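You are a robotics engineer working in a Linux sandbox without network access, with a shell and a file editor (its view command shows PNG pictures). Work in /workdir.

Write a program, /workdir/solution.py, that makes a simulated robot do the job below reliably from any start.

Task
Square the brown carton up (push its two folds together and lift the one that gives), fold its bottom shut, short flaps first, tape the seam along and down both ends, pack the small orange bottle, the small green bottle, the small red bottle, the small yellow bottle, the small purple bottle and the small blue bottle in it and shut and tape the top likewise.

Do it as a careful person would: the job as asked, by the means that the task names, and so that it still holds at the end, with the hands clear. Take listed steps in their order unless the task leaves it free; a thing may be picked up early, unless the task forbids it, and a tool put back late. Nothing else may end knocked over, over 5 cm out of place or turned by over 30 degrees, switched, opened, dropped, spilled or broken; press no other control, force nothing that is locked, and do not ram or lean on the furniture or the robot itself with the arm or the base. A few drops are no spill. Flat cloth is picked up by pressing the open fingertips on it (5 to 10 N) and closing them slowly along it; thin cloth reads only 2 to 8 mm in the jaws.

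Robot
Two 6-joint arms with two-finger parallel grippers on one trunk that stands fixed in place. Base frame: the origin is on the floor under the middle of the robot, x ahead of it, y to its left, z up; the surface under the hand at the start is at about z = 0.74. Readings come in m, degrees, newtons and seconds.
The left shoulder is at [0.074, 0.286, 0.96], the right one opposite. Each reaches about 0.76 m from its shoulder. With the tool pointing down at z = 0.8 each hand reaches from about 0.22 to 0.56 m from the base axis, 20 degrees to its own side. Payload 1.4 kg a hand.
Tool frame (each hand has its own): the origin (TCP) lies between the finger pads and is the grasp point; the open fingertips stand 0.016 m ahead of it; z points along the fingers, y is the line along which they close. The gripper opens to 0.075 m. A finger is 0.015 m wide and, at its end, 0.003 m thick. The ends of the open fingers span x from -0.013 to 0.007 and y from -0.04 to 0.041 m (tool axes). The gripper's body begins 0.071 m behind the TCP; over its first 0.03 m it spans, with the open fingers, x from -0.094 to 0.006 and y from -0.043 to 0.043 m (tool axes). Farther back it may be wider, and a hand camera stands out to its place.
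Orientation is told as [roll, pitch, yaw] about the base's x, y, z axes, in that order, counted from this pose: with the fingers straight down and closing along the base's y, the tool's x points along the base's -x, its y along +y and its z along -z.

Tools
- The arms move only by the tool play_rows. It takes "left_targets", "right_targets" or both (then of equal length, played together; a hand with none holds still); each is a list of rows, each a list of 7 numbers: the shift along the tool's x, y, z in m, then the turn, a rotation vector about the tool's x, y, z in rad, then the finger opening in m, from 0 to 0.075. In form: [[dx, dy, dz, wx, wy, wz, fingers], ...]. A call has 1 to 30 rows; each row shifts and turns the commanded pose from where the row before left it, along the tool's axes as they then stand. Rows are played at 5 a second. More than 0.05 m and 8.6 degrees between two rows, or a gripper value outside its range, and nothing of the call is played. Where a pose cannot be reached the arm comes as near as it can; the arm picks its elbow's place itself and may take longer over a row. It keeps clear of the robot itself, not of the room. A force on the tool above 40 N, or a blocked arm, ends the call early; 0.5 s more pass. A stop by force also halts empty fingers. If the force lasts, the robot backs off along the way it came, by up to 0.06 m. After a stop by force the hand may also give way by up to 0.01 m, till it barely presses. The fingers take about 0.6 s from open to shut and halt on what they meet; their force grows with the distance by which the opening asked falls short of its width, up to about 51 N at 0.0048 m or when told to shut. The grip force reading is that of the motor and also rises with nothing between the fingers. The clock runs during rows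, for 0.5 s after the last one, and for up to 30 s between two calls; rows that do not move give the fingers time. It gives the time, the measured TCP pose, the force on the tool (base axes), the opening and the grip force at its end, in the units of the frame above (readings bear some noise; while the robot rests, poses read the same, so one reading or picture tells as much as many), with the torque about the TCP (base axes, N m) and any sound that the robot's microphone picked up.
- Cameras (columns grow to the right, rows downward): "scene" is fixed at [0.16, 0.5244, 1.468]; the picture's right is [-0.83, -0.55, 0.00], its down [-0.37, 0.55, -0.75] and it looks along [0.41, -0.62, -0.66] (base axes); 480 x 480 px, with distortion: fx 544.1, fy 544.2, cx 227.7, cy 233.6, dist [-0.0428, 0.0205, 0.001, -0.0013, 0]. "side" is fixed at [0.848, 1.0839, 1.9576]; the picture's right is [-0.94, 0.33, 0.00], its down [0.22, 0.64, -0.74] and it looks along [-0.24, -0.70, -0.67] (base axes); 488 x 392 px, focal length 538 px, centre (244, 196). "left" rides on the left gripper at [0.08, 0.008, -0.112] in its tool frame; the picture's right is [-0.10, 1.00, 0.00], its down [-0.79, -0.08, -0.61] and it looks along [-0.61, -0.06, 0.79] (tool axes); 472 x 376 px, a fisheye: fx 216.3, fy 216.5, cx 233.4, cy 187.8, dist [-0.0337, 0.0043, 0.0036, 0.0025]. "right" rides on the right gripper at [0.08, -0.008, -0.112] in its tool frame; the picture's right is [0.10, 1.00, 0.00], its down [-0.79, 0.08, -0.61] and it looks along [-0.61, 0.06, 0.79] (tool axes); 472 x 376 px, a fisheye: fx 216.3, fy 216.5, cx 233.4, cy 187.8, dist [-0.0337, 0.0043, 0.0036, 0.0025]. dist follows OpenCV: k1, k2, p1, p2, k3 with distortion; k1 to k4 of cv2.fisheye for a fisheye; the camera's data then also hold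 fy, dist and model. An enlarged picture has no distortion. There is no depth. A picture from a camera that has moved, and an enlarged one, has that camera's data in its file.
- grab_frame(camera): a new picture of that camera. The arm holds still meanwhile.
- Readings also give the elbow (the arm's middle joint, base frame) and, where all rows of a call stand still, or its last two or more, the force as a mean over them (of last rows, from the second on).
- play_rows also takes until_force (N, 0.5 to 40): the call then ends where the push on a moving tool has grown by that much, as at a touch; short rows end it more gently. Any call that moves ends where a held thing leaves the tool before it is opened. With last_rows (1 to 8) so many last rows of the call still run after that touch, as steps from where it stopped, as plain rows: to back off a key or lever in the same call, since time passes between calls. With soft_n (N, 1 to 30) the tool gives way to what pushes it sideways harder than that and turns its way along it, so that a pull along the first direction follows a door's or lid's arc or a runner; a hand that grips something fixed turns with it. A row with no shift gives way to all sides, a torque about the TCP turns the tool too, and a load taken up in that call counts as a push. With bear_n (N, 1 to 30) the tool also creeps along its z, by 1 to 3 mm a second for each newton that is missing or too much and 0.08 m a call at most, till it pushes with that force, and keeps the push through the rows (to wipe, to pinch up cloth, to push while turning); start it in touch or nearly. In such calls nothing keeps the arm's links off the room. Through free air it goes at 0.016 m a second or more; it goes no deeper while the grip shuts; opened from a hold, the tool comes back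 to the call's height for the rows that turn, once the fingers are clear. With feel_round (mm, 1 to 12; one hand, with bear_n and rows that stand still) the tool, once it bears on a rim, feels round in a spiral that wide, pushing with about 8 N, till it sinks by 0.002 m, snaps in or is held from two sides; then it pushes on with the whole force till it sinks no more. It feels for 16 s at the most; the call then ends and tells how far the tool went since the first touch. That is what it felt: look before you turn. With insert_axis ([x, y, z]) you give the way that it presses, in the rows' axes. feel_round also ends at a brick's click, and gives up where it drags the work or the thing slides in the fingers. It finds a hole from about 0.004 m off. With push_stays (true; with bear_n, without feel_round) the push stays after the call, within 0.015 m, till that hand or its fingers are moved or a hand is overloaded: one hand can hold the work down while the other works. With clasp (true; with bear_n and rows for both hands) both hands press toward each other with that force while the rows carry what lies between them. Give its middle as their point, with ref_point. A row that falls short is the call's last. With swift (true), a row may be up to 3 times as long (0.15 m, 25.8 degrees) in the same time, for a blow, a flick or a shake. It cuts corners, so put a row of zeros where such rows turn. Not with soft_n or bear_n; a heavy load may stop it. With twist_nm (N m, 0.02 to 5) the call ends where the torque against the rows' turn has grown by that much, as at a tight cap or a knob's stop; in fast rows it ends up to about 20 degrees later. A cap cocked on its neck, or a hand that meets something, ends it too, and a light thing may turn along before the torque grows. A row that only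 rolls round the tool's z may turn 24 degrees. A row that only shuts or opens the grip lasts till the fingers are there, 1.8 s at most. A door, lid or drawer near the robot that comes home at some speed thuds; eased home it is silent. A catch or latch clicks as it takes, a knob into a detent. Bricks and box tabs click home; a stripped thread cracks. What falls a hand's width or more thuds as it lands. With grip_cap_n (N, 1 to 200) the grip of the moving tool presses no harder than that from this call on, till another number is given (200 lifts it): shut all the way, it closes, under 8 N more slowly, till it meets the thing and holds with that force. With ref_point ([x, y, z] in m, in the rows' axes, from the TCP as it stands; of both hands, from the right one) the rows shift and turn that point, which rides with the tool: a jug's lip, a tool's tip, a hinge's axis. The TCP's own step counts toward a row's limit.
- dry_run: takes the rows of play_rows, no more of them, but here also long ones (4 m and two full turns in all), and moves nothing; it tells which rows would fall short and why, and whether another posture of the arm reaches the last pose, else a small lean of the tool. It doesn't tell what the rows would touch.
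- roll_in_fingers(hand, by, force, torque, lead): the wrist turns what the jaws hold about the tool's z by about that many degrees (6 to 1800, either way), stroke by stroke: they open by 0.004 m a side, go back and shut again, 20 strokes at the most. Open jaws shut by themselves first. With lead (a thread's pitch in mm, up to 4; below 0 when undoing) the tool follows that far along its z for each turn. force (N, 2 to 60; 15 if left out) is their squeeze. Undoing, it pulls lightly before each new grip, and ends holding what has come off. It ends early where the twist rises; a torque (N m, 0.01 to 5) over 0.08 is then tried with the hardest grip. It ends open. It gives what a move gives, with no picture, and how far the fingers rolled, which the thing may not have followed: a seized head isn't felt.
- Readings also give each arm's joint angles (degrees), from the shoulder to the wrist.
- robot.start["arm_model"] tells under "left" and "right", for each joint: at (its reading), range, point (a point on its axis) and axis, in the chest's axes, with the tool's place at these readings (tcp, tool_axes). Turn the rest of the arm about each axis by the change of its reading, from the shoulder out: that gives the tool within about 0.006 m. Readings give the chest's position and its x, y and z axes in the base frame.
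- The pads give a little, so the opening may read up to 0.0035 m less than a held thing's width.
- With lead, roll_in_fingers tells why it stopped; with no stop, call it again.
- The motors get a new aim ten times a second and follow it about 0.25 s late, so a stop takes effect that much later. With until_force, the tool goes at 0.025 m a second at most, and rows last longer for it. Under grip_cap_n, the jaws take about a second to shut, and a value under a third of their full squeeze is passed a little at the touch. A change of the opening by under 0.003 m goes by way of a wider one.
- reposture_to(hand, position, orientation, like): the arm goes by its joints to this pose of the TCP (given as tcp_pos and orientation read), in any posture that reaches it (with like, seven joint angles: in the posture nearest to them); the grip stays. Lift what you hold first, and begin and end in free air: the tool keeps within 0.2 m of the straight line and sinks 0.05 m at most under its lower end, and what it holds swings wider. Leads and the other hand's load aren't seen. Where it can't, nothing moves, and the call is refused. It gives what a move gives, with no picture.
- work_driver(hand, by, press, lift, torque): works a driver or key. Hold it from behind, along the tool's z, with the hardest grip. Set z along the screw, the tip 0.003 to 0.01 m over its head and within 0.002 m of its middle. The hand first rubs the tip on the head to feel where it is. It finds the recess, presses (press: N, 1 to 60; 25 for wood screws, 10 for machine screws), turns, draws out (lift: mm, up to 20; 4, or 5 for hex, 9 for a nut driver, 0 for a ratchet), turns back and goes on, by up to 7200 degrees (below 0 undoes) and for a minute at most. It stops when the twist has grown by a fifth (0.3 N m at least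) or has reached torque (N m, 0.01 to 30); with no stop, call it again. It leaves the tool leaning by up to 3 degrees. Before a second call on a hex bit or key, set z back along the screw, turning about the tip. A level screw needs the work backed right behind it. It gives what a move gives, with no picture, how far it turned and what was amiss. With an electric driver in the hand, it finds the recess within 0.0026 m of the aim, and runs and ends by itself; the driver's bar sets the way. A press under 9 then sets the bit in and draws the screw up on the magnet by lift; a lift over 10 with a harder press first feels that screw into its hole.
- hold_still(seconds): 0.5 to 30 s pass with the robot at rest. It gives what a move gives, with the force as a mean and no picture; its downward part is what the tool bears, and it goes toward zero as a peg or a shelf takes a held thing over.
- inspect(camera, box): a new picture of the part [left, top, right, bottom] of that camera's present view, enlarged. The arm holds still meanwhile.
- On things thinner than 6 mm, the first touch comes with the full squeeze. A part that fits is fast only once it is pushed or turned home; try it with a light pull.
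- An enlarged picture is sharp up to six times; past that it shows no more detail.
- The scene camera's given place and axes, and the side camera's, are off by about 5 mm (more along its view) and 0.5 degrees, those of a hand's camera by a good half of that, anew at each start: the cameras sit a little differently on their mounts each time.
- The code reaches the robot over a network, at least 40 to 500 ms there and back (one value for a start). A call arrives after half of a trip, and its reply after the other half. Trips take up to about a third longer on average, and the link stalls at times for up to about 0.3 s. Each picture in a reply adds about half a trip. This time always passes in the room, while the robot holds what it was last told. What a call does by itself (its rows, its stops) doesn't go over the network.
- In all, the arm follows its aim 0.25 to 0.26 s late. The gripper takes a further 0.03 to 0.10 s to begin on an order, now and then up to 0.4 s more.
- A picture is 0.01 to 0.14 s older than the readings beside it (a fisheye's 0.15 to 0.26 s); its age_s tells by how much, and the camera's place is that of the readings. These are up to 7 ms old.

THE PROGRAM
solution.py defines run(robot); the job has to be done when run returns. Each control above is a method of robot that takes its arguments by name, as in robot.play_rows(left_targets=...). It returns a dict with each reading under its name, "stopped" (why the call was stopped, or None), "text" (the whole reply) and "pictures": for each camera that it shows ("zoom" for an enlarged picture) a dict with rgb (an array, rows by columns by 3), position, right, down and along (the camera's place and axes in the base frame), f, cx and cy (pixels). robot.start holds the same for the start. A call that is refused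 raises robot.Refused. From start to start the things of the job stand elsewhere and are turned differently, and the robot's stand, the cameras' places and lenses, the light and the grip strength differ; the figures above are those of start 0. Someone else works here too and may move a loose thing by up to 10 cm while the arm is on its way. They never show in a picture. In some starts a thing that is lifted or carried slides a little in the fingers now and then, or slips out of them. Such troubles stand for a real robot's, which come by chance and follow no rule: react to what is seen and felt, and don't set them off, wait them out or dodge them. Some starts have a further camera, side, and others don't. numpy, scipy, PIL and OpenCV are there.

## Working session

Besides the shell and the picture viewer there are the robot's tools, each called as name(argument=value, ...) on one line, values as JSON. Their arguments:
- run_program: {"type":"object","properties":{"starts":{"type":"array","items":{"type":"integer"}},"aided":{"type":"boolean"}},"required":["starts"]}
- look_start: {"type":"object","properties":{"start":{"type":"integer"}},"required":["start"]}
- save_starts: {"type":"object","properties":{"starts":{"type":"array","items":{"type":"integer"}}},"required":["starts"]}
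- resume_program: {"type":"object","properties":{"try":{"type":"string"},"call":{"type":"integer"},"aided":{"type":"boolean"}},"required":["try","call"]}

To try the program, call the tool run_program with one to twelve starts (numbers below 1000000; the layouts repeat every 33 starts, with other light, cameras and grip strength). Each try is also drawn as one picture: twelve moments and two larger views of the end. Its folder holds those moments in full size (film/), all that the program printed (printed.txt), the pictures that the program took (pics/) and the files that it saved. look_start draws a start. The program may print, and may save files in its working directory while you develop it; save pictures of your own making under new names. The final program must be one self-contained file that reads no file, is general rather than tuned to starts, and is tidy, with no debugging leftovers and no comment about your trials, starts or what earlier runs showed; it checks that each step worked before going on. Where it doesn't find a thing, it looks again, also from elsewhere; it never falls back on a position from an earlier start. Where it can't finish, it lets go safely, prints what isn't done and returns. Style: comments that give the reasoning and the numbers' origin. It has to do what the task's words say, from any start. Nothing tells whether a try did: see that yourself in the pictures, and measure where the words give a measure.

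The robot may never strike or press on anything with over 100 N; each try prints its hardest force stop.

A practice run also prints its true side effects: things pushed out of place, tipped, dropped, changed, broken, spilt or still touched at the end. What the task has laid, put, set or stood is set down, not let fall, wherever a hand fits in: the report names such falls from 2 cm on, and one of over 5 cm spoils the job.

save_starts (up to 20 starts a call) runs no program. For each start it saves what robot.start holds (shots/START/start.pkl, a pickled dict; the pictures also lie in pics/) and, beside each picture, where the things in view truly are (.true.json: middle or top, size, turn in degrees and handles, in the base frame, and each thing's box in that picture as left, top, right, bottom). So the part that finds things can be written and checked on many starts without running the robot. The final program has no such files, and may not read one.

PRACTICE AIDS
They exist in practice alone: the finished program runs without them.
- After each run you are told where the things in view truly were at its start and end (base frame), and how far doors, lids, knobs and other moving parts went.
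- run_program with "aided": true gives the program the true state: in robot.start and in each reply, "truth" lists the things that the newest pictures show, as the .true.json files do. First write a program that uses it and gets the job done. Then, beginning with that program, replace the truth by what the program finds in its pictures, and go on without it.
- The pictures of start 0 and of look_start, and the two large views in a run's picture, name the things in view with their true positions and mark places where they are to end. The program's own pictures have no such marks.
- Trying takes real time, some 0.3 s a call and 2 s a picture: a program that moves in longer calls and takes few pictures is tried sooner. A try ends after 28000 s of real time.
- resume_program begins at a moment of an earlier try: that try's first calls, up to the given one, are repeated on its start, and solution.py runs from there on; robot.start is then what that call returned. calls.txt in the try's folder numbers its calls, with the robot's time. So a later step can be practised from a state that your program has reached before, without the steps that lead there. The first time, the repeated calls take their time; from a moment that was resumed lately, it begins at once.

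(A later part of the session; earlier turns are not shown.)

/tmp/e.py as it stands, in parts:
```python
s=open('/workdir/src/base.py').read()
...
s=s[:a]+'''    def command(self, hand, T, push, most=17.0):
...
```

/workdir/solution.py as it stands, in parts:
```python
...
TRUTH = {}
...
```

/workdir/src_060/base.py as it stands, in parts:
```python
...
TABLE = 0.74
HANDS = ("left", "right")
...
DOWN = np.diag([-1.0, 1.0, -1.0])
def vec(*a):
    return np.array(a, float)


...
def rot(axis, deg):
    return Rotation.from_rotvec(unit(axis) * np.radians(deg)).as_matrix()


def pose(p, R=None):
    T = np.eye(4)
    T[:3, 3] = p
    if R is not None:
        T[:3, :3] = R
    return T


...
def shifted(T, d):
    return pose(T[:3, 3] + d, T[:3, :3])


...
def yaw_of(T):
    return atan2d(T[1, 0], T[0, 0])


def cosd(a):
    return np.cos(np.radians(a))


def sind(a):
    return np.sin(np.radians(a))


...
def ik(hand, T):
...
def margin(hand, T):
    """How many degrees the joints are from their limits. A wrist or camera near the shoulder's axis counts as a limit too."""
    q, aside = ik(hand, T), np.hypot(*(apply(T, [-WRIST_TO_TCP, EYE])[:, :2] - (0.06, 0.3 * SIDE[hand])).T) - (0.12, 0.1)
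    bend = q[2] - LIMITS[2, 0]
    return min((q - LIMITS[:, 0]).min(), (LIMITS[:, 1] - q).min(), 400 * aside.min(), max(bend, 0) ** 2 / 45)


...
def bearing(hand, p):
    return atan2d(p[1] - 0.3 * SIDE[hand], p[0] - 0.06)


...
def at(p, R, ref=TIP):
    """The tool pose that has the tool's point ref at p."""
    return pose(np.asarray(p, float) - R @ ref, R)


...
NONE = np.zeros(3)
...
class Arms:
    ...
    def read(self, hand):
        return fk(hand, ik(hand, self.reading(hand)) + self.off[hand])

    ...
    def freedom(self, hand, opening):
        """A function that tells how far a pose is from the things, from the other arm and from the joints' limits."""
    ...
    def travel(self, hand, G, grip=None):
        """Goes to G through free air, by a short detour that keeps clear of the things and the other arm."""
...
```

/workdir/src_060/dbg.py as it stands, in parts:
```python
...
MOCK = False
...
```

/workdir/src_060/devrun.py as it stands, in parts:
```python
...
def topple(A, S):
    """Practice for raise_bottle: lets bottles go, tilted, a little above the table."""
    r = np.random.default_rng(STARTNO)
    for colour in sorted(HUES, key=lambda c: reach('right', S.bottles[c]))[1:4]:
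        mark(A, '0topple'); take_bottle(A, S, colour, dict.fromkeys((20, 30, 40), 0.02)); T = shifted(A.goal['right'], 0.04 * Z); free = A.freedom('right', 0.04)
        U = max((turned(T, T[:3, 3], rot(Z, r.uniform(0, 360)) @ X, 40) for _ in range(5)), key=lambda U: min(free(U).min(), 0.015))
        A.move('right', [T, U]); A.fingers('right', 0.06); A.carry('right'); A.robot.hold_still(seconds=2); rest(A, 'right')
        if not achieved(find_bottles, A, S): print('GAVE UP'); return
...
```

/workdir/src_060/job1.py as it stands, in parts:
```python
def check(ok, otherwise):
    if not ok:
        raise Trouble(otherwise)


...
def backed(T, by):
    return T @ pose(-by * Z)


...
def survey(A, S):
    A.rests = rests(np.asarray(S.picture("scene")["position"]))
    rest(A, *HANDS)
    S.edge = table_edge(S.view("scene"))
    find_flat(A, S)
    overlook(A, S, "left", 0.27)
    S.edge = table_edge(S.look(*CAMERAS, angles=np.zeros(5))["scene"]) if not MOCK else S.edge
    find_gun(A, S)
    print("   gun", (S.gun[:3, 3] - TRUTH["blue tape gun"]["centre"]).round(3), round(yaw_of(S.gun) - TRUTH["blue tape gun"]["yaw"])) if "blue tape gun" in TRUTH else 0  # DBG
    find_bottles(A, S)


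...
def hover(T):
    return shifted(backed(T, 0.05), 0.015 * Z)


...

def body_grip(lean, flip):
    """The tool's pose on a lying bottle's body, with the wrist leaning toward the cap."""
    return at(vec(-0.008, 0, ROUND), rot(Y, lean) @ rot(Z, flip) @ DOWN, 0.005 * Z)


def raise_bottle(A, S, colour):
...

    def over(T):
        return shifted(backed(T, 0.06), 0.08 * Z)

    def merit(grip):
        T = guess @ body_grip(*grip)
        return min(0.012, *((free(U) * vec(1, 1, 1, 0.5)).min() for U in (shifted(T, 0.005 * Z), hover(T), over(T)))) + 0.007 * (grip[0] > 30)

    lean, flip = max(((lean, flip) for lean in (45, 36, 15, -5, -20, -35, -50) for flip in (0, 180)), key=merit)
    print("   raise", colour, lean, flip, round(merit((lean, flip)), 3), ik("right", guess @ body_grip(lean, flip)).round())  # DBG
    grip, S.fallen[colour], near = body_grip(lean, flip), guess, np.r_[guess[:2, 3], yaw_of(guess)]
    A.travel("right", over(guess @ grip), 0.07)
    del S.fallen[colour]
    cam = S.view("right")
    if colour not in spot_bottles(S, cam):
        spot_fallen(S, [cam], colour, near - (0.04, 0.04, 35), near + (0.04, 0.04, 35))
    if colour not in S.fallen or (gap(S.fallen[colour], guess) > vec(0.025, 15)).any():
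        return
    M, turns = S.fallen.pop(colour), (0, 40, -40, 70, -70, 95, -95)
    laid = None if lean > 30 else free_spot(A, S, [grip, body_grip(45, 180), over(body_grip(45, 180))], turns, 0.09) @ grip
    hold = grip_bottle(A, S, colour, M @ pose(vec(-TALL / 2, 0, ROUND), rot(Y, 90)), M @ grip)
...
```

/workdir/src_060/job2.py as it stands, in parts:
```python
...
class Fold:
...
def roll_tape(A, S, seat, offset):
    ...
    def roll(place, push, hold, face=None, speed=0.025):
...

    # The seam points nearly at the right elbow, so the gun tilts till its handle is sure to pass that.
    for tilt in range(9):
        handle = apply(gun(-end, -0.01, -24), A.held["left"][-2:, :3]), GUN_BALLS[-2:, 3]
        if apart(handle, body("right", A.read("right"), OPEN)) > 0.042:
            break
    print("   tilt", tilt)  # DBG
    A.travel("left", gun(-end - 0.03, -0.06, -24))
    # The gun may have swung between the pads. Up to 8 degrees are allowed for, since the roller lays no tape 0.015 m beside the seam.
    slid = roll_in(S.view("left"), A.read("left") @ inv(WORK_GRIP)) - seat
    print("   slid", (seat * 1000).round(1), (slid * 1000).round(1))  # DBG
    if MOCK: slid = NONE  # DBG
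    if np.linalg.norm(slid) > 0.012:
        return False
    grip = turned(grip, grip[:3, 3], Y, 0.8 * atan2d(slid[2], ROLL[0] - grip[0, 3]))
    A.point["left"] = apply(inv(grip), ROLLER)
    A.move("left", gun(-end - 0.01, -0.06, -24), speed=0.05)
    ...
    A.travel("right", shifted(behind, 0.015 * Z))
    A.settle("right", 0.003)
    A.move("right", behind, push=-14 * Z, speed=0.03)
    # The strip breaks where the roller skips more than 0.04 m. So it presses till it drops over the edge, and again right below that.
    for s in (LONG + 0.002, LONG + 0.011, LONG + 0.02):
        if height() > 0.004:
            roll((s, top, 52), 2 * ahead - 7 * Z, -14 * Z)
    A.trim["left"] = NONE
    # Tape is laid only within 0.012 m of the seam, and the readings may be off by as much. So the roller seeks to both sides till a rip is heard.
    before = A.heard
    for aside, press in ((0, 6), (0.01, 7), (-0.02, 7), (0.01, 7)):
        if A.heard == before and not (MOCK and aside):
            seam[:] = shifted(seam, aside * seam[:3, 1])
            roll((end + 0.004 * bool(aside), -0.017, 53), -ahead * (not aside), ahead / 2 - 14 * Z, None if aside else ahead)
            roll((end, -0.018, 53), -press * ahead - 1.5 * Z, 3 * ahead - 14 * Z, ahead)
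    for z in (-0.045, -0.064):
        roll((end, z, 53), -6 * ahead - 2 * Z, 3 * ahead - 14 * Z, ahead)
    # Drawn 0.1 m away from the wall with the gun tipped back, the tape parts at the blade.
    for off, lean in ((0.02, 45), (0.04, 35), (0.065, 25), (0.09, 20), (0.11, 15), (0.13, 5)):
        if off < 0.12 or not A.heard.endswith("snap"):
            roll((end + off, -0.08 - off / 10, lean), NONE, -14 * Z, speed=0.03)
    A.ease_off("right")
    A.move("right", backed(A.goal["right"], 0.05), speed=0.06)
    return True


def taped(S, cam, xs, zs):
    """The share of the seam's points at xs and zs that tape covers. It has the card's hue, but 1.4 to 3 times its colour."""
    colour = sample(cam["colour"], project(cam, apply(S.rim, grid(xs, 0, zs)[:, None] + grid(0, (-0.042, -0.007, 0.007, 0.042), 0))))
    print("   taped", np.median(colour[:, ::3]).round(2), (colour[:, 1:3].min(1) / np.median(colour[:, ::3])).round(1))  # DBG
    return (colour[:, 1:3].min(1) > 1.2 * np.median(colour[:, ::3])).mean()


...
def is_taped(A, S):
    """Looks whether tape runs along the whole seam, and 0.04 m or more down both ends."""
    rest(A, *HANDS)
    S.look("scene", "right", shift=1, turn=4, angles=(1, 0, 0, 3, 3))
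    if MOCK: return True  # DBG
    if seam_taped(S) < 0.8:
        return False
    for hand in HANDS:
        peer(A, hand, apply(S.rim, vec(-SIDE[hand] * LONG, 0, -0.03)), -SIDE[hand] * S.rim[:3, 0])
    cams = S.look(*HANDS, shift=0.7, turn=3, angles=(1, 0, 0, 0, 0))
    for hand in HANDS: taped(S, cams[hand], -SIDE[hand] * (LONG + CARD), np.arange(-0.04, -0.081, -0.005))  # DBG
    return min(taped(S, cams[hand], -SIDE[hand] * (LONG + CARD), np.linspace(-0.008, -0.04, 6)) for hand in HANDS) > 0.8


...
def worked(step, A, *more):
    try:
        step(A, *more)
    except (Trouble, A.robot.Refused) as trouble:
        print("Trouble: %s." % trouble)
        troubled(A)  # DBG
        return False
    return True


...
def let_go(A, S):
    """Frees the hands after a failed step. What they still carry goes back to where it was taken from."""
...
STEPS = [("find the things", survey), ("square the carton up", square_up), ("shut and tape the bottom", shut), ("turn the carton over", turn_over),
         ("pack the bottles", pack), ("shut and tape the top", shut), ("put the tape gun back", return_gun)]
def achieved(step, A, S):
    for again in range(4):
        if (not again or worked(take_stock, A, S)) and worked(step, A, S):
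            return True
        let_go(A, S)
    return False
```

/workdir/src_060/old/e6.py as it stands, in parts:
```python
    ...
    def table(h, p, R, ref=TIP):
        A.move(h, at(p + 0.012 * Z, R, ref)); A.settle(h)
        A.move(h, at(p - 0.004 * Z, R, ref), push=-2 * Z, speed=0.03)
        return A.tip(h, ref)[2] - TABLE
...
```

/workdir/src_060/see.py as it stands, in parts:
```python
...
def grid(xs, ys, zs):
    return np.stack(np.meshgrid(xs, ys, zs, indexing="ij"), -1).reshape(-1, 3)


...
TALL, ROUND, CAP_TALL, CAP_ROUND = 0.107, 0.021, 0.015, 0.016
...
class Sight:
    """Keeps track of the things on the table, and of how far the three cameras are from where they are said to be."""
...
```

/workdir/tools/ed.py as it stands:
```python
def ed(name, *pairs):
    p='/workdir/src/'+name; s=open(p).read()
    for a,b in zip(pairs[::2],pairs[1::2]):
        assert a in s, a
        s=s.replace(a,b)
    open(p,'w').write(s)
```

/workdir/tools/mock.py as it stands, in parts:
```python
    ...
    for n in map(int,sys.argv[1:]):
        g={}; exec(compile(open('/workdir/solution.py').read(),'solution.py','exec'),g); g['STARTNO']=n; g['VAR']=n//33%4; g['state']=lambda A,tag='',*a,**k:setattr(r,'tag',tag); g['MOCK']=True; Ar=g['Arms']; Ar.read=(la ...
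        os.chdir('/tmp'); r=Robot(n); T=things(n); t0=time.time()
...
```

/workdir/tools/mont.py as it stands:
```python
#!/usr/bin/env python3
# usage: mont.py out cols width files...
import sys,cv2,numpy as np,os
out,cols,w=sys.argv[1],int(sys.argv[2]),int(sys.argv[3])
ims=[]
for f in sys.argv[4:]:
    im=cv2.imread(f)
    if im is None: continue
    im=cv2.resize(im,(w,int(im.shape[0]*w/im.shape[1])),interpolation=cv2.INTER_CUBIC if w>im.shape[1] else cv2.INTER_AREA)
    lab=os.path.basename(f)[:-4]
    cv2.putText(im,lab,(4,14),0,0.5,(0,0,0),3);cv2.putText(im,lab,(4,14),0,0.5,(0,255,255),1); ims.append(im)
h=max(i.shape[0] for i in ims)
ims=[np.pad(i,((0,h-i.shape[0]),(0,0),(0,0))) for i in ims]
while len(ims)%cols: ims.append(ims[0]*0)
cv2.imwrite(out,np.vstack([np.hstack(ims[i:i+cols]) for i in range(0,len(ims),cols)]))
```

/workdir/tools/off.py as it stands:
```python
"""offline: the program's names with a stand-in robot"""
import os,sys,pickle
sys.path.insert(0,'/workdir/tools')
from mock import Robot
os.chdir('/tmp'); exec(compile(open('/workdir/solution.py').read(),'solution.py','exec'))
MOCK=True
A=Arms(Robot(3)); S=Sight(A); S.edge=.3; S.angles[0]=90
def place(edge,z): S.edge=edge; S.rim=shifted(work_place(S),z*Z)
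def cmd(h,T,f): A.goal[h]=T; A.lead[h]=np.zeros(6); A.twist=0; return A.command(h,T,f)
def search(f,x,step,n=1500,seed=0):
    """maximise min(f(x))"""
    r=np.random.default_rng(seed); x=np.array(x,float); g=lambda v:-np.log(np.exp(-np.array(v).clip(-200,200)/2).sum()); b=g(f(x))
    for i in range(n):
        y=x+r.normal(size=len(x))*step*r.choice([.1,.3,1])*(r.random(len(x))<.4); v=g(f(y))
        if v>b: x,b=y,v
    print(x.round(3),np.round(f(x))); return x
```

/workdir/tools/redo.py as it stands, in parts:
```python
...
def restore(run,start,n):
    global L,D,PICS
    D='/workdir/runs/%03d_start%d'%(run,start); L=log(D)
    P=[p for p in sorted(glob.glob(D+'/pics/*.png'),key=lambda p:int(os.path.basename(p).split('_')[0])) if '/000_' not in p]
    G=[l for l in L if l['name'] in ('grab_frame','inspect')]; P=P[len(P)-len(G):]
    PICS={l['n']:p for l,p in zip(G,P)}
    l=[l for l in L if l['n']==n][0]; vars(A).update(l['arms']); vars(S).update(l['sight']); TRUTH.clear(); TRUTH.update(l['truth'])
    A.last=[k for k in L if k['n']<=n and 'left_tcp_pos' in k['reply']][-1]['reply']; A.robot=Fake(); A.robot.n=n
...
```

```bash
cd /workdir; tools/o 60 7 '5shut' 150 | grep -A60 '^ tilt' | grep -v look | sed -n 22,42p | sed 's/| C.*| G/| G/'; echo; tools/o 60 32 '1square' 170 | sed -n '1,/1raised/p' | grep -n 'Trouble' ; tools/o 60 32 '1square' 150 | sed -n '1,/1raised/p' | grep -v '^ spot#' | cut -c1-150 | head -70
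```

```text
roll [49. -5. 16.] #904 | l e(4 -3 0; 1 -5 2) F(-2.5 -.1 4.0) w21.6 | G [.549 .029 1.029] y-160 t
 > heard: rip rip
roll [61. -2. 15.] #905 | l e(-1 -3 0; 1 -4 2) F(-2.9 -.8 4.7) w21.6 | G [.603 .055 1.012] y-159 
roll [ 97. 9. -33.] #911 | l e(11 14 -48; 4 -5 3) F(-3.3 -.1 -4.7) w21.6 | G [.627 .074 .966] y-1
roll [101. -3. -13.] #912 | l e(6 -1 4; 0 -2 1) F(-4.9 -.7 -4.6) w21.6 | G [.644 .073 .979] y-158
roll [ 80. 2. -26.] #914 | l e(-15 -4 -8; 0 2 -2) F(-1.5 1.4 -4.5) w21.6 | G [.639 .073 .961] y-1
roll [ 96. 3. -27.] #915 | l e(-5 2 -10; 0 1 -1) F(3.6 -.4 -5.1) w21.6 | G [.64 .084 .96] y-160 t
roll [ 83. 2. -15.] #917 | l e(-13 -3 3; 0 2 -2) F(3.6 3.4 -2.7) w21.6 | G [.638 .081 .97] y-162 
roll [104. -2. -13.] #919 | l e(5 0 4; 0 -1 0) F(-2.8 .9 -4.7) w21.6 | G [.649 .066 .977] y-159 t
roll [ 88. -. -34.] #920 | l e(-7 -3 -16; 0 2 -1) F(9.5 2.3 -3.7) w21.6 | G [.643 .063 .95] y-160
 > heard: snap rip
roll [ 93. 1. -39.] #922 | l e(-3 0 6; 0 0 -1) F(-.7 2.1 -3.8) w21.6 | G [.641 .063 .949] y-161 t
roll [ 95. 1. -64.] #924 | l e(-0 0 0; 0 0 -1) F(5.7 2.2 -3.6) w21.6 | G [.64 .063 .925] y-160 t8
 > heard: snap rip
roll [114. -2. -71.] #926 | l e(-1 -2 11; 0 0 -1) F(-5.4 .9 -2.9) w21.6 | G [.641 .056 .926] y-16
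roll [139. . -91.] #928 | l e(3 1 -7; 0 0 1) F(4.1 -.3 -4.6) w21.6 | G [.642 .06 .913] y-163 t88
roll [165. -1. -91.] #929 | l e(5 0 -4; 0 0 0) F(2.8 -.5 -4.7) w21.6 | G [.642 .058 .918] y-165 t
roll [189. -1. -83.] #930 | l e(4 0 6; 0 0 1) F(-1.2 .8 -3.8) w21.6 | G [.651 .06 .928] y-165 t88
 > heard: snap
roll [209. -2. -87.] #931 | l e(4 0 4; 0 0 0) F(2.8 -.1 -3.9) w21.6 | G [.657 .063 .923] y-168 t8
put #939 | l e(0 1 1; 1 0 0) F(.1 -.0 .6) w59.6 | C [.458 .046 .804] y22 t90 bB90 fB90 fT90 lB90 W89 rT90

26:Trouble: the held thing left the tool.
84:Trouble: the force on the tool passed its limit at 40 N (the readings are from after the stop).
== 1square_up @20 t=38
gripped blue #28 | r e(-1 -1 -1; 0 0 0) F(.2 .4 5.4) w31.7 | C [.353 .202 .742] y-70 t0 W2
 spot [ .298 -.119 .855] [ .299 -.24 .74 ] .018 [ 14. -7. 143. 24. 90. .]
down #33 | r e(-10 0 -2; 0 3 0) F(-2.2 .5 10.3) w31.7 | C [.353 .202 .742] y-70 t0 W2
gripped yellow #45 | r e(-0 0 -2; 0 0 0) F(-.4 .4 2.4) w31.7 | C [.353 .202 .742] y-70 t0 W2
 spot [ .389 -.127 .855] [ .374 -.24 .74 ] .018 [ 11. 9. 127. 24. 90. -.]
down #48 | r e(-9 -3 0; 0 2 0) F(-1.7 .0 11.0) w31.7 | C [.353 .202 .742] y-70 t0 W2
gripped green #58 | r e(2 0 1; 0 0 0) F(-1.1 -.7 -.2) w31.7 | C [.353 .202 .742] y-70 t0 W2
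 spot [ .448 -.212 .853] [ .509 -.24 .74 ] .018 [ 8. 35. 89. 36. 90. -.]
down #61 | r e(-8 0 -1; 0 2 0) F(-.8 .4 10.1) w31.7 | C [.353 .202 .742] y-70 t0 W2
gripped orange #71 | r e(0 -1 0; 0 0 0) F(-3.1 -.7 -.1) w31.7 | C [.353 .202 .742] y-70 t0 W2
 spot [ .524 -.106 .847] [ .569 -.21 .74 ] .018 [10. 51. 62. 47. 90. -.]
down #74 | r e(-8 0 -2; 0 2 1) F(.1 .5 8.9) w31.7 | C [.353 .202 .742] y-70 t0 W2
gripped red #86 | r e(1 0 0; 0 0 0) F(-2.3 -.8 -.3) w31.0 | C [.353 .202 .742] y-70 t0 W2
 spot [.577 .066 .839] [ .569 -.3 .74 ] .013 [ -7. 33. 106. -3. 62. -26.]
!! 88 stopped in row 9 (right hand): the held thing left the tool; the commanded pose is now the measured one [] [.1419 .0788]
Trouble: the held thing left the tool.
end #88 | l e(-0 0 0; 0 0 0) F(.5 -.1 -.5) w74.9 | r e(-0 0 0; 0 0 0) F(-1.9 -.3 -1.0) | C [.353 .202 .742] y-70 t0 W2
 anchored left 95 [. .] None
 anchored right 97 [.001 . ] None
 refind None .97 .97
 look#99 s q0.97 K(.313 .129 .745; -71) 1 0 0 -3 0 err(2 0 0; -1)
 look#104 slr q0.96 K(.313 .128 .745; -71) 1 0 0 1 0 err(1 -1 0; -1) [-1. -.2 -.3 1.1 -2.4 1.2] [-.3 .5 .1 2.3 .2 -.9]
 lying red [ .583 -.006] -86 .67 [.587 .0 .761]
 raise red 45 0 -.041 [ 16. 94. 3. 61. 46. 106.]
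 limit right [ 11. 80. -8. 79. 45. 100.]
 anchored right 122 [.028 5.053] None
 limit right [ 11. 80. -8. 79. 45. 100.]
 lying red [ .59 -.002] -86 .85 [.587 .0 .761]
 limit right [ 12. 82. -5. 77. 45. 100.]
 anchored right 128 [.03 4.672] None
 limit right [ 13. 91. -3. 65. 46. 104.]
 limit right [ 13. 91. -3. 65. 46. 104.]
 anchored right 133 [.002 .235] None
 limit right [ 13. 91. -3. 65. 46. 104.]
 limit right [ 13. 91. -3. 65. 46. 104.]
 anchored right 138 [.011 1.849] None
 limit right [ 13. 91. -3. 65. 46. 104.]
 limit right [ 13. 91. -3. 65. 46. 104.]
 anchored right 143 [.013 2.302] None
 limit right [ 13. 91. -3. 65. 46. 104.]
 limit right [ 13. 91. -3. 65. 46. 104.]
 anchored right 148 [.009 1.545] None
 limit right [ 13. 91. -3. 65. 46. 104.]
 limit right [ 13. 91. -3. 65. 46. 104.]
 limit right [ 16. 94. -10. 60. 46. 107.]
 anchored right 155 [.003 .435] None
 limit right [ 16. 94. -10. 60. 46. 107.]
 limit right [ 16. 94. -10. 60. 46. 107.]
 anchored right 160 [.006 1.075] None
 limit right [ 16. 94. -10. 60. 46. 107.]
 limit right [ 16. 94. -10. 60. 46. 107.]
 anchored right 165 [.012 2.146] None
 limit right [ 16. 94. -10. 60. 46. 107.]
 limit right [ 16. 94. -10. 60. 46. 107.]
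 anchored right 170 [.004 .493] None
 limit right [ 16. 94. -10. 60. 46. 107.]
 limit right [ 16. 94. -10. 60. 46. 107.]
 anchored right 175 [.035 5.768] None
 limit right [ 16. 94. -10. 60. 46. 107.]
 limit right [ 16. 94. -10. 60. 46. 107.]
 limit right [ 16. 94. -10. 60. 46. 107.]
!! 181 stopped in row 1 (right hand): the force on the tool passed its limit at 40 N (the readings are from after the stop); th [] [.22 .0061]
Trouble: the force on the tool passed its limit at 40 N (the readings are from after the stop).
end #181 | l e(-0 0 0; 0 0 0) F(-.5 -.1 .1) w74.9 | r e(-0 0 0; 0 0 0) F(-14.7 -13.6 21.4) w58.7 | C [.353 .202 .742] y-70 t0 W2
 anchored left 192 [. .141] None
 anchored right 194 [.002 .146] None
 refind None .96 .96
 look#198 s q0.96 K(.313 .129 .745; -71) 1 0 0 -3 0 err(1 -1 0; -1)
 look#203 slr q0.96 K(.313 .129 .744; -71) 1 0 0 1 0 err(1 -1 0; -1) [-1.1 -.1 -.3 1.1 -2.5 1. ] [-.4 .5 .1 2.3 .1 -1. ]
```

```bash
cd /workdir; tools/o 60 32 '1square' 150 | sed -n '1,/1raised/p' | grep -v '^ spot#\|limit\|anchored' | cut -c1-130 | sed -n '26,50p'; cat tools/redo.py; cat > /tmp/a.py <<'E'
exec(open('/workdir/tools/redo.py').read())
restore(60,32,119)
print=builtins.print
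print(S.edge,S.bottles,S.fallen.keys())
guess=pose(vec(.583,-.006,TABLE),rot(Z,-86)); S.fallen={}
free=A.freedom('right',0.06)
def over(T): return shifted(backed(T,.06),.08*Z)
for lean in (45,36,15,-5,-20,-35,-50):
  for flip in (0,180):
    T=guess@body_grip(lean,flip); print(lean,flip,[(free(U)*1000).round() for U in (shifted(T,.005*Z),hover(T),over(T))])
E
python3 /tmp/a.py
```

```text
 refind None .96 .96
 look#198 s q0.96 K(.313 .129 .745; -71) 1 0 0 -3 0 err(1 -1 0; -1)
 look#203 slr q0.96 K(.313 .129 .744; -71) 1 0 0 1 0 err(1 -1 0; -1) [-1.1 -.1 -.3 1.1 -2.5 1. ] [-.4 .5 .1 2.3 .1 -1. ]
 lying red [.547 .038] -84 .74 [.55 .043 .761]
 raise red 45 0 .019 [ 21. 80. 42. 43. 47. 111.]
 lying red [.547 .042] -84 .95 [.55 .043 .761]
gripped red #232 | r e(-2 -1 2; 0 0 0) F(.3 -1.4 1.1) w41.4 | C [.353 .202 .742] y-70 t0 W2
 spot [.536 .054 .758] [ .569 -.315 .74 ] .014 [-12. 56. 70. 45. 46. -76.]
down #239 | r e(-6 0 0; 0 1 0) F(-.8 -1.4 6.5) w41.4 | C [.352 .204 .742] y-72 t0 W2
 look#251 lr q0.96 K(.307 .132 .744; -73) 1 0 0 1 0 err(-1 -2 0; -1) [-.8 -.2 -.2 1. -2.1 1.1] [-.8 1. . 1.8 -.3 -1.4]
dragged #257 | l e(5 2 3; 0 -1 0) F(-4.0 3.0 4.9) | r e(4 -12 -2; -2 -1 -1) F(-2.7 -.8 5.1) | C [.486 .135 .742] y-88 t0 W2
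 look#264 slr q0.95 K(.427 .069 .744; -88) 1 0 0 1 0 err(-1 -4 0; -1) [-.6 .1 -.4 1.2 -1.9 1.7] [-1. 1.2 -.1 1.5 -.2 -2. ]
 look#270 lr q0.9 K(.428 .067 .744; -88) 1 0 0 1 0 err(0 -6 0; -1) [-.6 .1 .1 1.3 -1.6 1.6] [-1.1 1. -.3 2.1 -.6 -2.4]
planted #278 | l e(-6 8 1; 2 1 0) F(-3.4 2.2 9.5) | r e(-5 -3 -5; 0 1 0) F(.6 -.8 8.2) | C [.488 .13 .745] y-87 t2 W2
in #282 | l e(2 1 2; 0 -1 0) F(-3.5 -1.2 .4) | r e(1 -2 -4; 1 0 0) F(2.2 .1 12.5) | C [.474 .128 .745] y-90 t2 W2
arc #284 | l e(3 0 -2; 0 -1 0) F(-2.9 -1.4 -5.8) | r e(-1 -2 -4; 1 0 0) F(3.6 .1 13.3) | C [.476 .129 .745] y-91 t2 bB-44 W2
arc #286 | l e(-3 6 -8; 1 1 0) F(-4.9 1.3 -.3) | r e(-2 -1 -3; 1 0 0) F(4.1 .0 10.1) | C [.477 .129 .745] y-91 t2 bB-76 W2
arc #288 | l e(-9 6 -12; 1 2 0) F(-5.0 1.3 1.8) | r e(-1 -1 -3; 1 0 0) F(1.3 -.6 9.8) | C [.477 .129 .745] y-91 t2 bB-116 W2
arc #291 | l e(-2 3 -4; 1 0 0) F(1.7 -1.6 -.4) | r e(1 -2 -3; 1 0 0) F(.7 -.3 12.6) | C [.477 .129 .745] y-91 t2 bB-70 W2
 refind None .93 .92
 refind None .93 .9
 refind None .93 .93
 look#296 lr q0.93 K(.410 .071 .744; -92) 1 0 0 -68 0 err(-2 -5 0; -1) [-.4 .1 .2 1.2 -1.9 1.6] [-1.2 1.1 -.4 2.5 -.3 -2.3]
== 1raised @297 t=518
"""offline: restore(run,start,n) sets A,S to the state at call n; pics(...) feeds saved pictures"""
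exec(open('/workdir/tools/off.py').read()); MOCK=False
import glob
from an import log
from cam import load
class Fake:
    def __init__(s): s.n=0; s.q={}
    def grab_frame(s,camera): return {'pictures':{camera:load(s.q[camera])}}
def restore(run,start,n):
    global L,D,PICS
    D='/workdir/runs/%03d_start%d'%(run,start); L=log(D)
    P=[p for p in sorted(glob.glob(D+'/pics/*.png'),key=lambda p:int(os.path.basename(p).split('_')[0])) if '/000_' not in p]
    G=[l for l in L if l['name'] in ('grab_frame','inspect')]; P=P[len(P)-len(G):]
    PICS={l['n']:p for l,p in zip(G,P)}
    l=[l for l in L if l['n']==n][0]; vars(A).update(l['arms']); vars(S).update(l['sight']); TRUTH.clear(); TRUTH.update(l['truth'])
    A.last=[k for k in L if k['n']<=n and 'left_tcp_pos' in k['reply']][-1]['reply']; A.robot=Fake(); A.robot.n=n
def pics(*ns):
    A.robot.q={PICS[n].split('_')[-1][:-4]:PICS[n] for n in ns}; return list(A.robot.q)
def casts():
    for k in sorted(PICS)[:25]:
        n=PICS[k].split('_')[-1][:-4]
        if n in CAMERAS: sorted_out(load(PICS[k]),S.casts[n])
def mont(ns,cols=3,w=470): os.system('python3 /workdir/tools/mont.py /workdir/v/a.png %d %d '%(cols,w)+' '.join(PICS[n] if not isinstance(n,str) else n for n in ns))
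0.2490000000000001 {'purple': array([ 0.4607, -0.3034,  0.8395]), 'blue': array([ 0.2832, -0.2397,  0.8395]), 'yellow': array([ 0.3567, -0.2417,  0.8395]), 'green': array([ 0.4904, -0.2394,  0.8395]), 'orange': array([ 0.5598, -0.2117,  0.8395])} dict_keys([])
45 0 [array([ 11.,  12., 222., -43.]), array([ 14.,  23., 232., -21.]), array([ 38.,  35., 230., -87.])]
45 180 [array([  34.,   17.,  208., -126.]), array([  11.,   30.,  214., -113.]), array([  50.,   42.,  199., -250.])]
36 0 [array([ 20.,  16., 207., -91.]), array([ 30.,  27., 210., -75.]), array([  60.,   39.,  208., -175.])]
36 180 [array([  34.,   16.,  197., -249.]), array([  23.,   31.,  194., -241.]), array([  74.,   43.,  182., -401.])]
15 0 [array([  31.,   15.,  183., -289.]), array([  50.,   31.,  167., -321.]), array([  75.,   43.,  160., -489.])]
15 180 [array([  31.,   15.,  179., -605.]), array([  48.,   29.,  159., -641.]), array([  34.,  -64.,  141., -836.])]
-5 0 [array([  27.,   15.,  178., -602.]), array([  45.,   16.,  150., -711.]), array([ -13.,   -2.,  130., -920.])]
-5 180 [array([   21.,   -56.,   155., -1032.]), array([   51.,   -82.,   138., -1140.]), array([   80.,    34.,   103., -1340.])]
-20 0 [array([ -12.,   10.,  172., -916.]), array([   28.,   -70.,   151., -1096.]), array([   80.,    36.,   122., -1316.])]
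-20 180 [array([   33.,     5.,    95., -1399.]), array([   54.,    14.,    59., -1573.]), array([   80.,    26.,   111., -1756.])]
-35 0 [array([   24.,   -38.,   144., -1295.]), array([   53.,    17.,    80., -1549.]), array([   79.,    28.,   116., -1759.])]
-35 180 [array([   18.,    -3.,   146., -1795.]), array([   50.,     4.,   134., -2038.]), array([   62.,   -15.,   106., -2187.])]
-50 0 [array([   34.,     3.,    98., -1730.]), array([   48.,     7.,   129., -2053.]), array([   53.,   -46.,   107., -2228.])]
-50 180 [array([    6.,   -46.,   175., -2210.]), array([   41.,   -74.,   129., -2518.]), array([  -16.,   -67.,   111., -2613.])]
```

```bash
cd /workdir/tools; python3 - <<'E'
from ed import ed
ed('job2.py', '''    # Tape is laid only within 0.012 m of the seam, and the readings may be off by as much. So the roller seeks to both sides till a rip is heard.
    before = A.heard
    for aside, press in ((0, 6), (0.01, 7), (-0.02, 7), (0.01, 7)):
        if A.heard == before and not (MOCK and aside):
            seam[:] = shifted(seam, aside * seam[:3, 1])
            roll((end + 0.004 * bool(aside), -0.017, 53), -ahead * (not aside), ahead / 2 - 14 * Z, None if aside else ahead)
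            roll((end, -0.018, 53), -press * ahead - 1.5 * Z, 3 * ahead - 14 * Z, ahead)
    for z in (-0.045, -0.064):
        roll((end, z, 53), -6 * ahead - 2 * Z, 3 * ahead - 14 * Z, ahead)
''', '''    roll((end, -0.017, 53), -ahead, ahead / 2 - 14 * Z, ahead)
    for z, down in ((-0.018, 1.5), (-0.045, 2), (-0.064, 2)):
        before, pressed = A.heard, ((end, z, 53), -6 * ahead - down * Z, 3 * ahead - 14 * Z, ahead)
        roll(*pressed)
        # Tape is laid only within 0.012 m of the seam, and the readings may be off by as much. So a silent roller seeks to both sides.
        for aside in (0.01, -0.02, 0.01):
            if A.heard == before and z > -0.05 and not MOCK:
                seam[:] = shifted(seam, aside * seam[:3, 1])
                roll((end + 0.004, z + 0.003, 53), NONE, -14 * Z)
                roll(*pressed)
''',
'and 0.04 m or more down both ends', 'and 0.05 m down both ends',
'np.linspace(-0.008, -0.04, 6)) for hand in HANDS) > 0.8', 'np.linspace(-0.008, -0.052, 9)) for hand in HANDS) > 0.8',
'since the roller lays no tape 0.015 m beside the seam', 'since the roller lays no tape beside the seam',
'''    except (Trouble, A.robot.Refused) as trouble:
''', '''    except Exception as trouble:
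        if not isinstance(trouble, (Trouble, A.robot.Refused)): import traceback; print("CRASH", traceback.format_exc())  # DBG
''')
ed('job1.py', '''def body_grip(lean, flip):
    """The tool's pose on a lying bottle's body, with the wrist leaning toward the cap."""
    return at(vec(-0.008, 0, ROUND), rot(Y, lean) @ rot(Z, flip) @ DOWN, 0.005 * Z)
''', '''def body_grip(lean, flip, aside=0):
    """The tool's pose on a lying bottle's body, with the wrist leaning toward the cap. Leaning aside adds reach, till a finger meets the table."""
    return at(vec(-0.008, 0, ROUND + abs(aside) / 7000), rot(X, aside) @ rot(Y, lean) @ rot(Z, flip) @ DOWN, 0.005 * Z)
''',
'''    lean, flip = max(((lean, flip) for lean in (45, 36, 15, -5, -20, -35, -50) for flip in (0, 180)), key=merit)
    print("   raise", colour, lean, flip, round(merit((lean, flip)), 3), ik("right", guess @ body_grip(lean, flip)).round())  # DBG
    grip, S.fallen[colour], near = body_grip(lean, flip), guess, np.r_[guess[:2, 3], yaw_of(guess)]
    A.travel("right", over(guess @ grip), 0.07)
''', '''    lean, flip, aside = best = max(grid((45, 36, 56, 15, -5, -20, -35, -50), (0, 180), (0, 14, -14, 26, -26)), key=merit)
    print("   raise", colour, best, round(merit(best), 3), ik("right", guess @ body_grip(*best)).round())  # DBG
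    grip, S.fallen[colour], near = body_grip(lean, flip, aside), guess, np.r_[guess[:2, 3], yaw_of(guess)]
    check(merit(best) > -0.025, "the hand does not get to the fallen %s bottle" % colour)
    A.travel("right", over(guess @ grip), 0.06 if aside else 0.07)
''')
E
cat > /tmp/a.py <<'E'
exec(open('/workdir/tools/redo.py').read())
restore(60,32,119)
print=builtins.print
S.fallen={}; S.bottles={}; S.edge=.4; S.rim=None
free=A.freedom('right',0.06)
def over(T): return shifted(backed(T,.06),.08*Z)
for r in (.5,.54,.58,.6,.62,.64,.66,.68):
  row=[]
  for yaw in range(-180,180,30):
    guess=pose(vec(.06+r*cosd(20),-.3+r*sind(20),TABLE),rot(Z,20+yaw))
    def merit(grip):
        T = guess @ body_grip(*grip)
        return min(0.012, *((free(U) * vec(1, 1, 1, 0.5)).min() for U in (shifted(T, 0.005 * Z), hover(T), over(T)))) + 0.007 * (grip[0] > 30)
    best=max(grid((45, 36, 56, 15, -5, -20, -35, -50), (0, 180), (0, 14, -14, 26, -26)), key=merit)
    T=guess@body_grip(*best)
    row.append('%3.0f/%3.0f:%3.0f(%2.0f)'%(best[0],best[2],merit(best)*1000,margin('right',T)))
  print(r,*row)
E
cd /workdir/tools; ./dev; python3 /tmp/a.py
```

```text
0.5  45/  0: 19(65)  45/  0: 19(64)  45/  0: 19( 9)  45/ 14: 18(14) -20/  0: 12(43) -20/  0: 12(55) -20/  0: 12(60) -20/  0: 12(55) -20/  0: 12(43)  45/-14: 18(14)  45/  0: 19( 9)  45/  0: 19(64)
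0.54  45/  0: 19(69)  45/  0: 19(64)  45/  0: 19( 7)  36/ 14: 18(20) -20/  0: 12( 8) -20/  0: 12(39) -20/  0: 12(46) -20/  0: 12(39) -20/  0: 12( 8)  36/-14: 18(20)  45/  0: 19( 7)  45/  0: 19(64)
0.58  45/  0: 19(62)  45/  0: 19(59)  45/  0: 19(18)  45/ 26: 14(16) -35/  0: 12( 8) -35/  0: 12(50) -35/  0: 12(57) -35/  0: 12(50) -35/  0: 12( 8)  45/-26: 14(16)  45/  0: 19(18)  45/  0: 19(59)
0.6  45/  0: 19(58)  45/  0: 19(50)  45/ 14: 18(47)  45/ 26: 14(16) -50/ 14: 12(47) -35/  0: 12(33) -35/  0: 12(48) -35/  0: 12(33) -50/-14: 12(47)  45/-26: 14(16)  45/-14: 18(47)  45/  0: 19(50)
0.62  45/  0: 19(49)  45/  0: 19(34)  45/ 14: 18(27)  36/ 26: 13(12) -50/ 14: 12(39) -35/  0: 12(12) -35/  0: 12(29) -35/  0: 12(12) -50/-14: 12(39)  36/-26: 13(12)  45/-14: 18(27)  45/  0: 19(34)
0.64  45/  0: 19(31)  45/  0: 19(12)  45/ 14: 18( 6)  15/ 26:  5( 5) -50/ 14: 12(18) -50/  0: 12(43) -35/  0: 12( 8) -50/  0: 12(43) -50/-14: 12(18)  15/-26:  5( 5)  45/-14: 18( 6)  45/  0: 19(12)
0.66  45/  0: 19(10)  45/ 14: 18(18)  56/ 26: 15(32)  15/ 26:-74(-36) -50/ 26:  7(35) -50/  0: 12(21) -50/  0: 12(45) -50/  0: 12(21) -50/-26:  7(35)  15/-26:-74(-36)  56/-26: 14(32)  45/-14: 18(18)
0.68  56/ 14: 18(26)  56/ 14: 18(27)  56/ 26: 15(11)  15/ 26:-171(-85) -50/ 26:  7(14) -50/ 14: 12(26) -50/  0: 12(24) -50/-14: 12(26) -50/-26:  7(14)  15/-26:-171(-85)  56/-26: 14(11)  56/-26: 14(44)
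```

```bash
cd /workdir; cat > src/head.py <<'E'
"""Squares a flat carton up, shuts and tapes its bottom, packs six bottles in it, and shuts and tapes its top.

The arms are soft and their readings are some millimetres off. So the program presses by commanding a pose beyond the touch, by as
much as the joints' stiffness asks for, and before each touch it fits a model of the carton, and the arm's own error, to new pictures.
Each step ends with a check. After a failed one the hands let go, the program looks how things stand, and goes on from there.

Lengths are in metres, angles in degrees and forces in newtons. Poses are 4 x 4 matrices in the base frame unless told otherwise.
The sizes of the carton, the bottles, the tape gun and the fingers are measured from pictures.
"""
E
cat > src/main.py <<'E'


def run(robot):
    A = Arms(robot)
    S = Sight(A)
    steps = list(STEPS)
    while steps and achieved(steps[0][1], A, S):
        del steps[0]
    # The tape gun goes back to its place even if the carton is not finished.
    if len(steps) > 1 and (S.gun_home is None or worked(find_gun, A, S) and worked(return_gun, A, S)):
        del steps[-1]
    if steps:
        let_go(A, S)
    print("Not done: %s." % "; ".join(name for name, _ in steps) if steps else "Done: the carton is packed, shut and taped.")
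E
cat > tools/final <<'E'
#!/usr/bin/env python3
"""builds the finished solution.py"""
import re,subprocess
t=''.join(open('/workdir/src/'+f).read() for f in ('head.py','base.py','see.py','job1.py','job2.py','main.py'))
t=''.join(l for l in t.splitlines(True) if '# DBG' not in l)
for a in (' or MOCK','MOCK or ',' and not MOCK',' if not MOCK else S.edge'): t=t.replace(a,'')
t=re.sub(r'\n{4,}','\n\n\n',t); t=re.sub(r'([^\n])\n\ndef ',r'\1\n\n\ndef ',t)
assert not re.search('MOCK|TRUTH|DBG|robot\.n\b',t)
open('/workdir/solution.py','w').write(t); compile(t,'s','exec'); print(t.count('\n'),'lines',max(map(len,t.split('\n'))))
subprocess.run('python3 -m pyflakes /workdir/solution.py',shell=True)
E
chmod +x tools/final; tools/final; grep -n 'print(' solution.py; cd tools; python3 - <<'E'
from ed import ed
ed('devrun.py', "T = shifted(A.goal['right'], 0.04 * Z); free = A.freedom('right', 0.04)", "free = A.freedom('right', 0.04); T = shifted(A.goal['right'], 0.04 * Z); T0 = T\n        T = max((pose(vec(.06 + .59 * cosd(b), -.3 + .59 * sind(b), T[2, 3]), rot(Z, b - bearing('right', T[:3, 3])) @ T[:3, :3]) for b in range(-8, 35, 3)), key=lambda T: min(free(T)[:3])); A.travel('right', T)",
"dict.fromkeys((20, 30, 40), 0.02)", "dict.fromkeys((40,), 0.02)",
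"rot(Z, r.uniform(0, 360)) @ X, 40)", "rot(Z, bearing('right', T[:3, 3]) + r.uniform(-30, 30) + 180 * r.integers(2)) @ X, 40)")
E
./dev
```

```text
2035 lines 163
1967:        print("Trouble: %s." % trouble)
2035:    print("Not done: %s." % "; ".join(name for name, _ in steps) if steps else "Done: the carton is packed, shut and taped.")/workdir/tools/final:8: SyntaxWarning: invalid escape sequence '\.'
  assert not re.search('MOCK|TRUTH|DBG|robot\.n\b',t)
python3.13: No module named pyflakes
```

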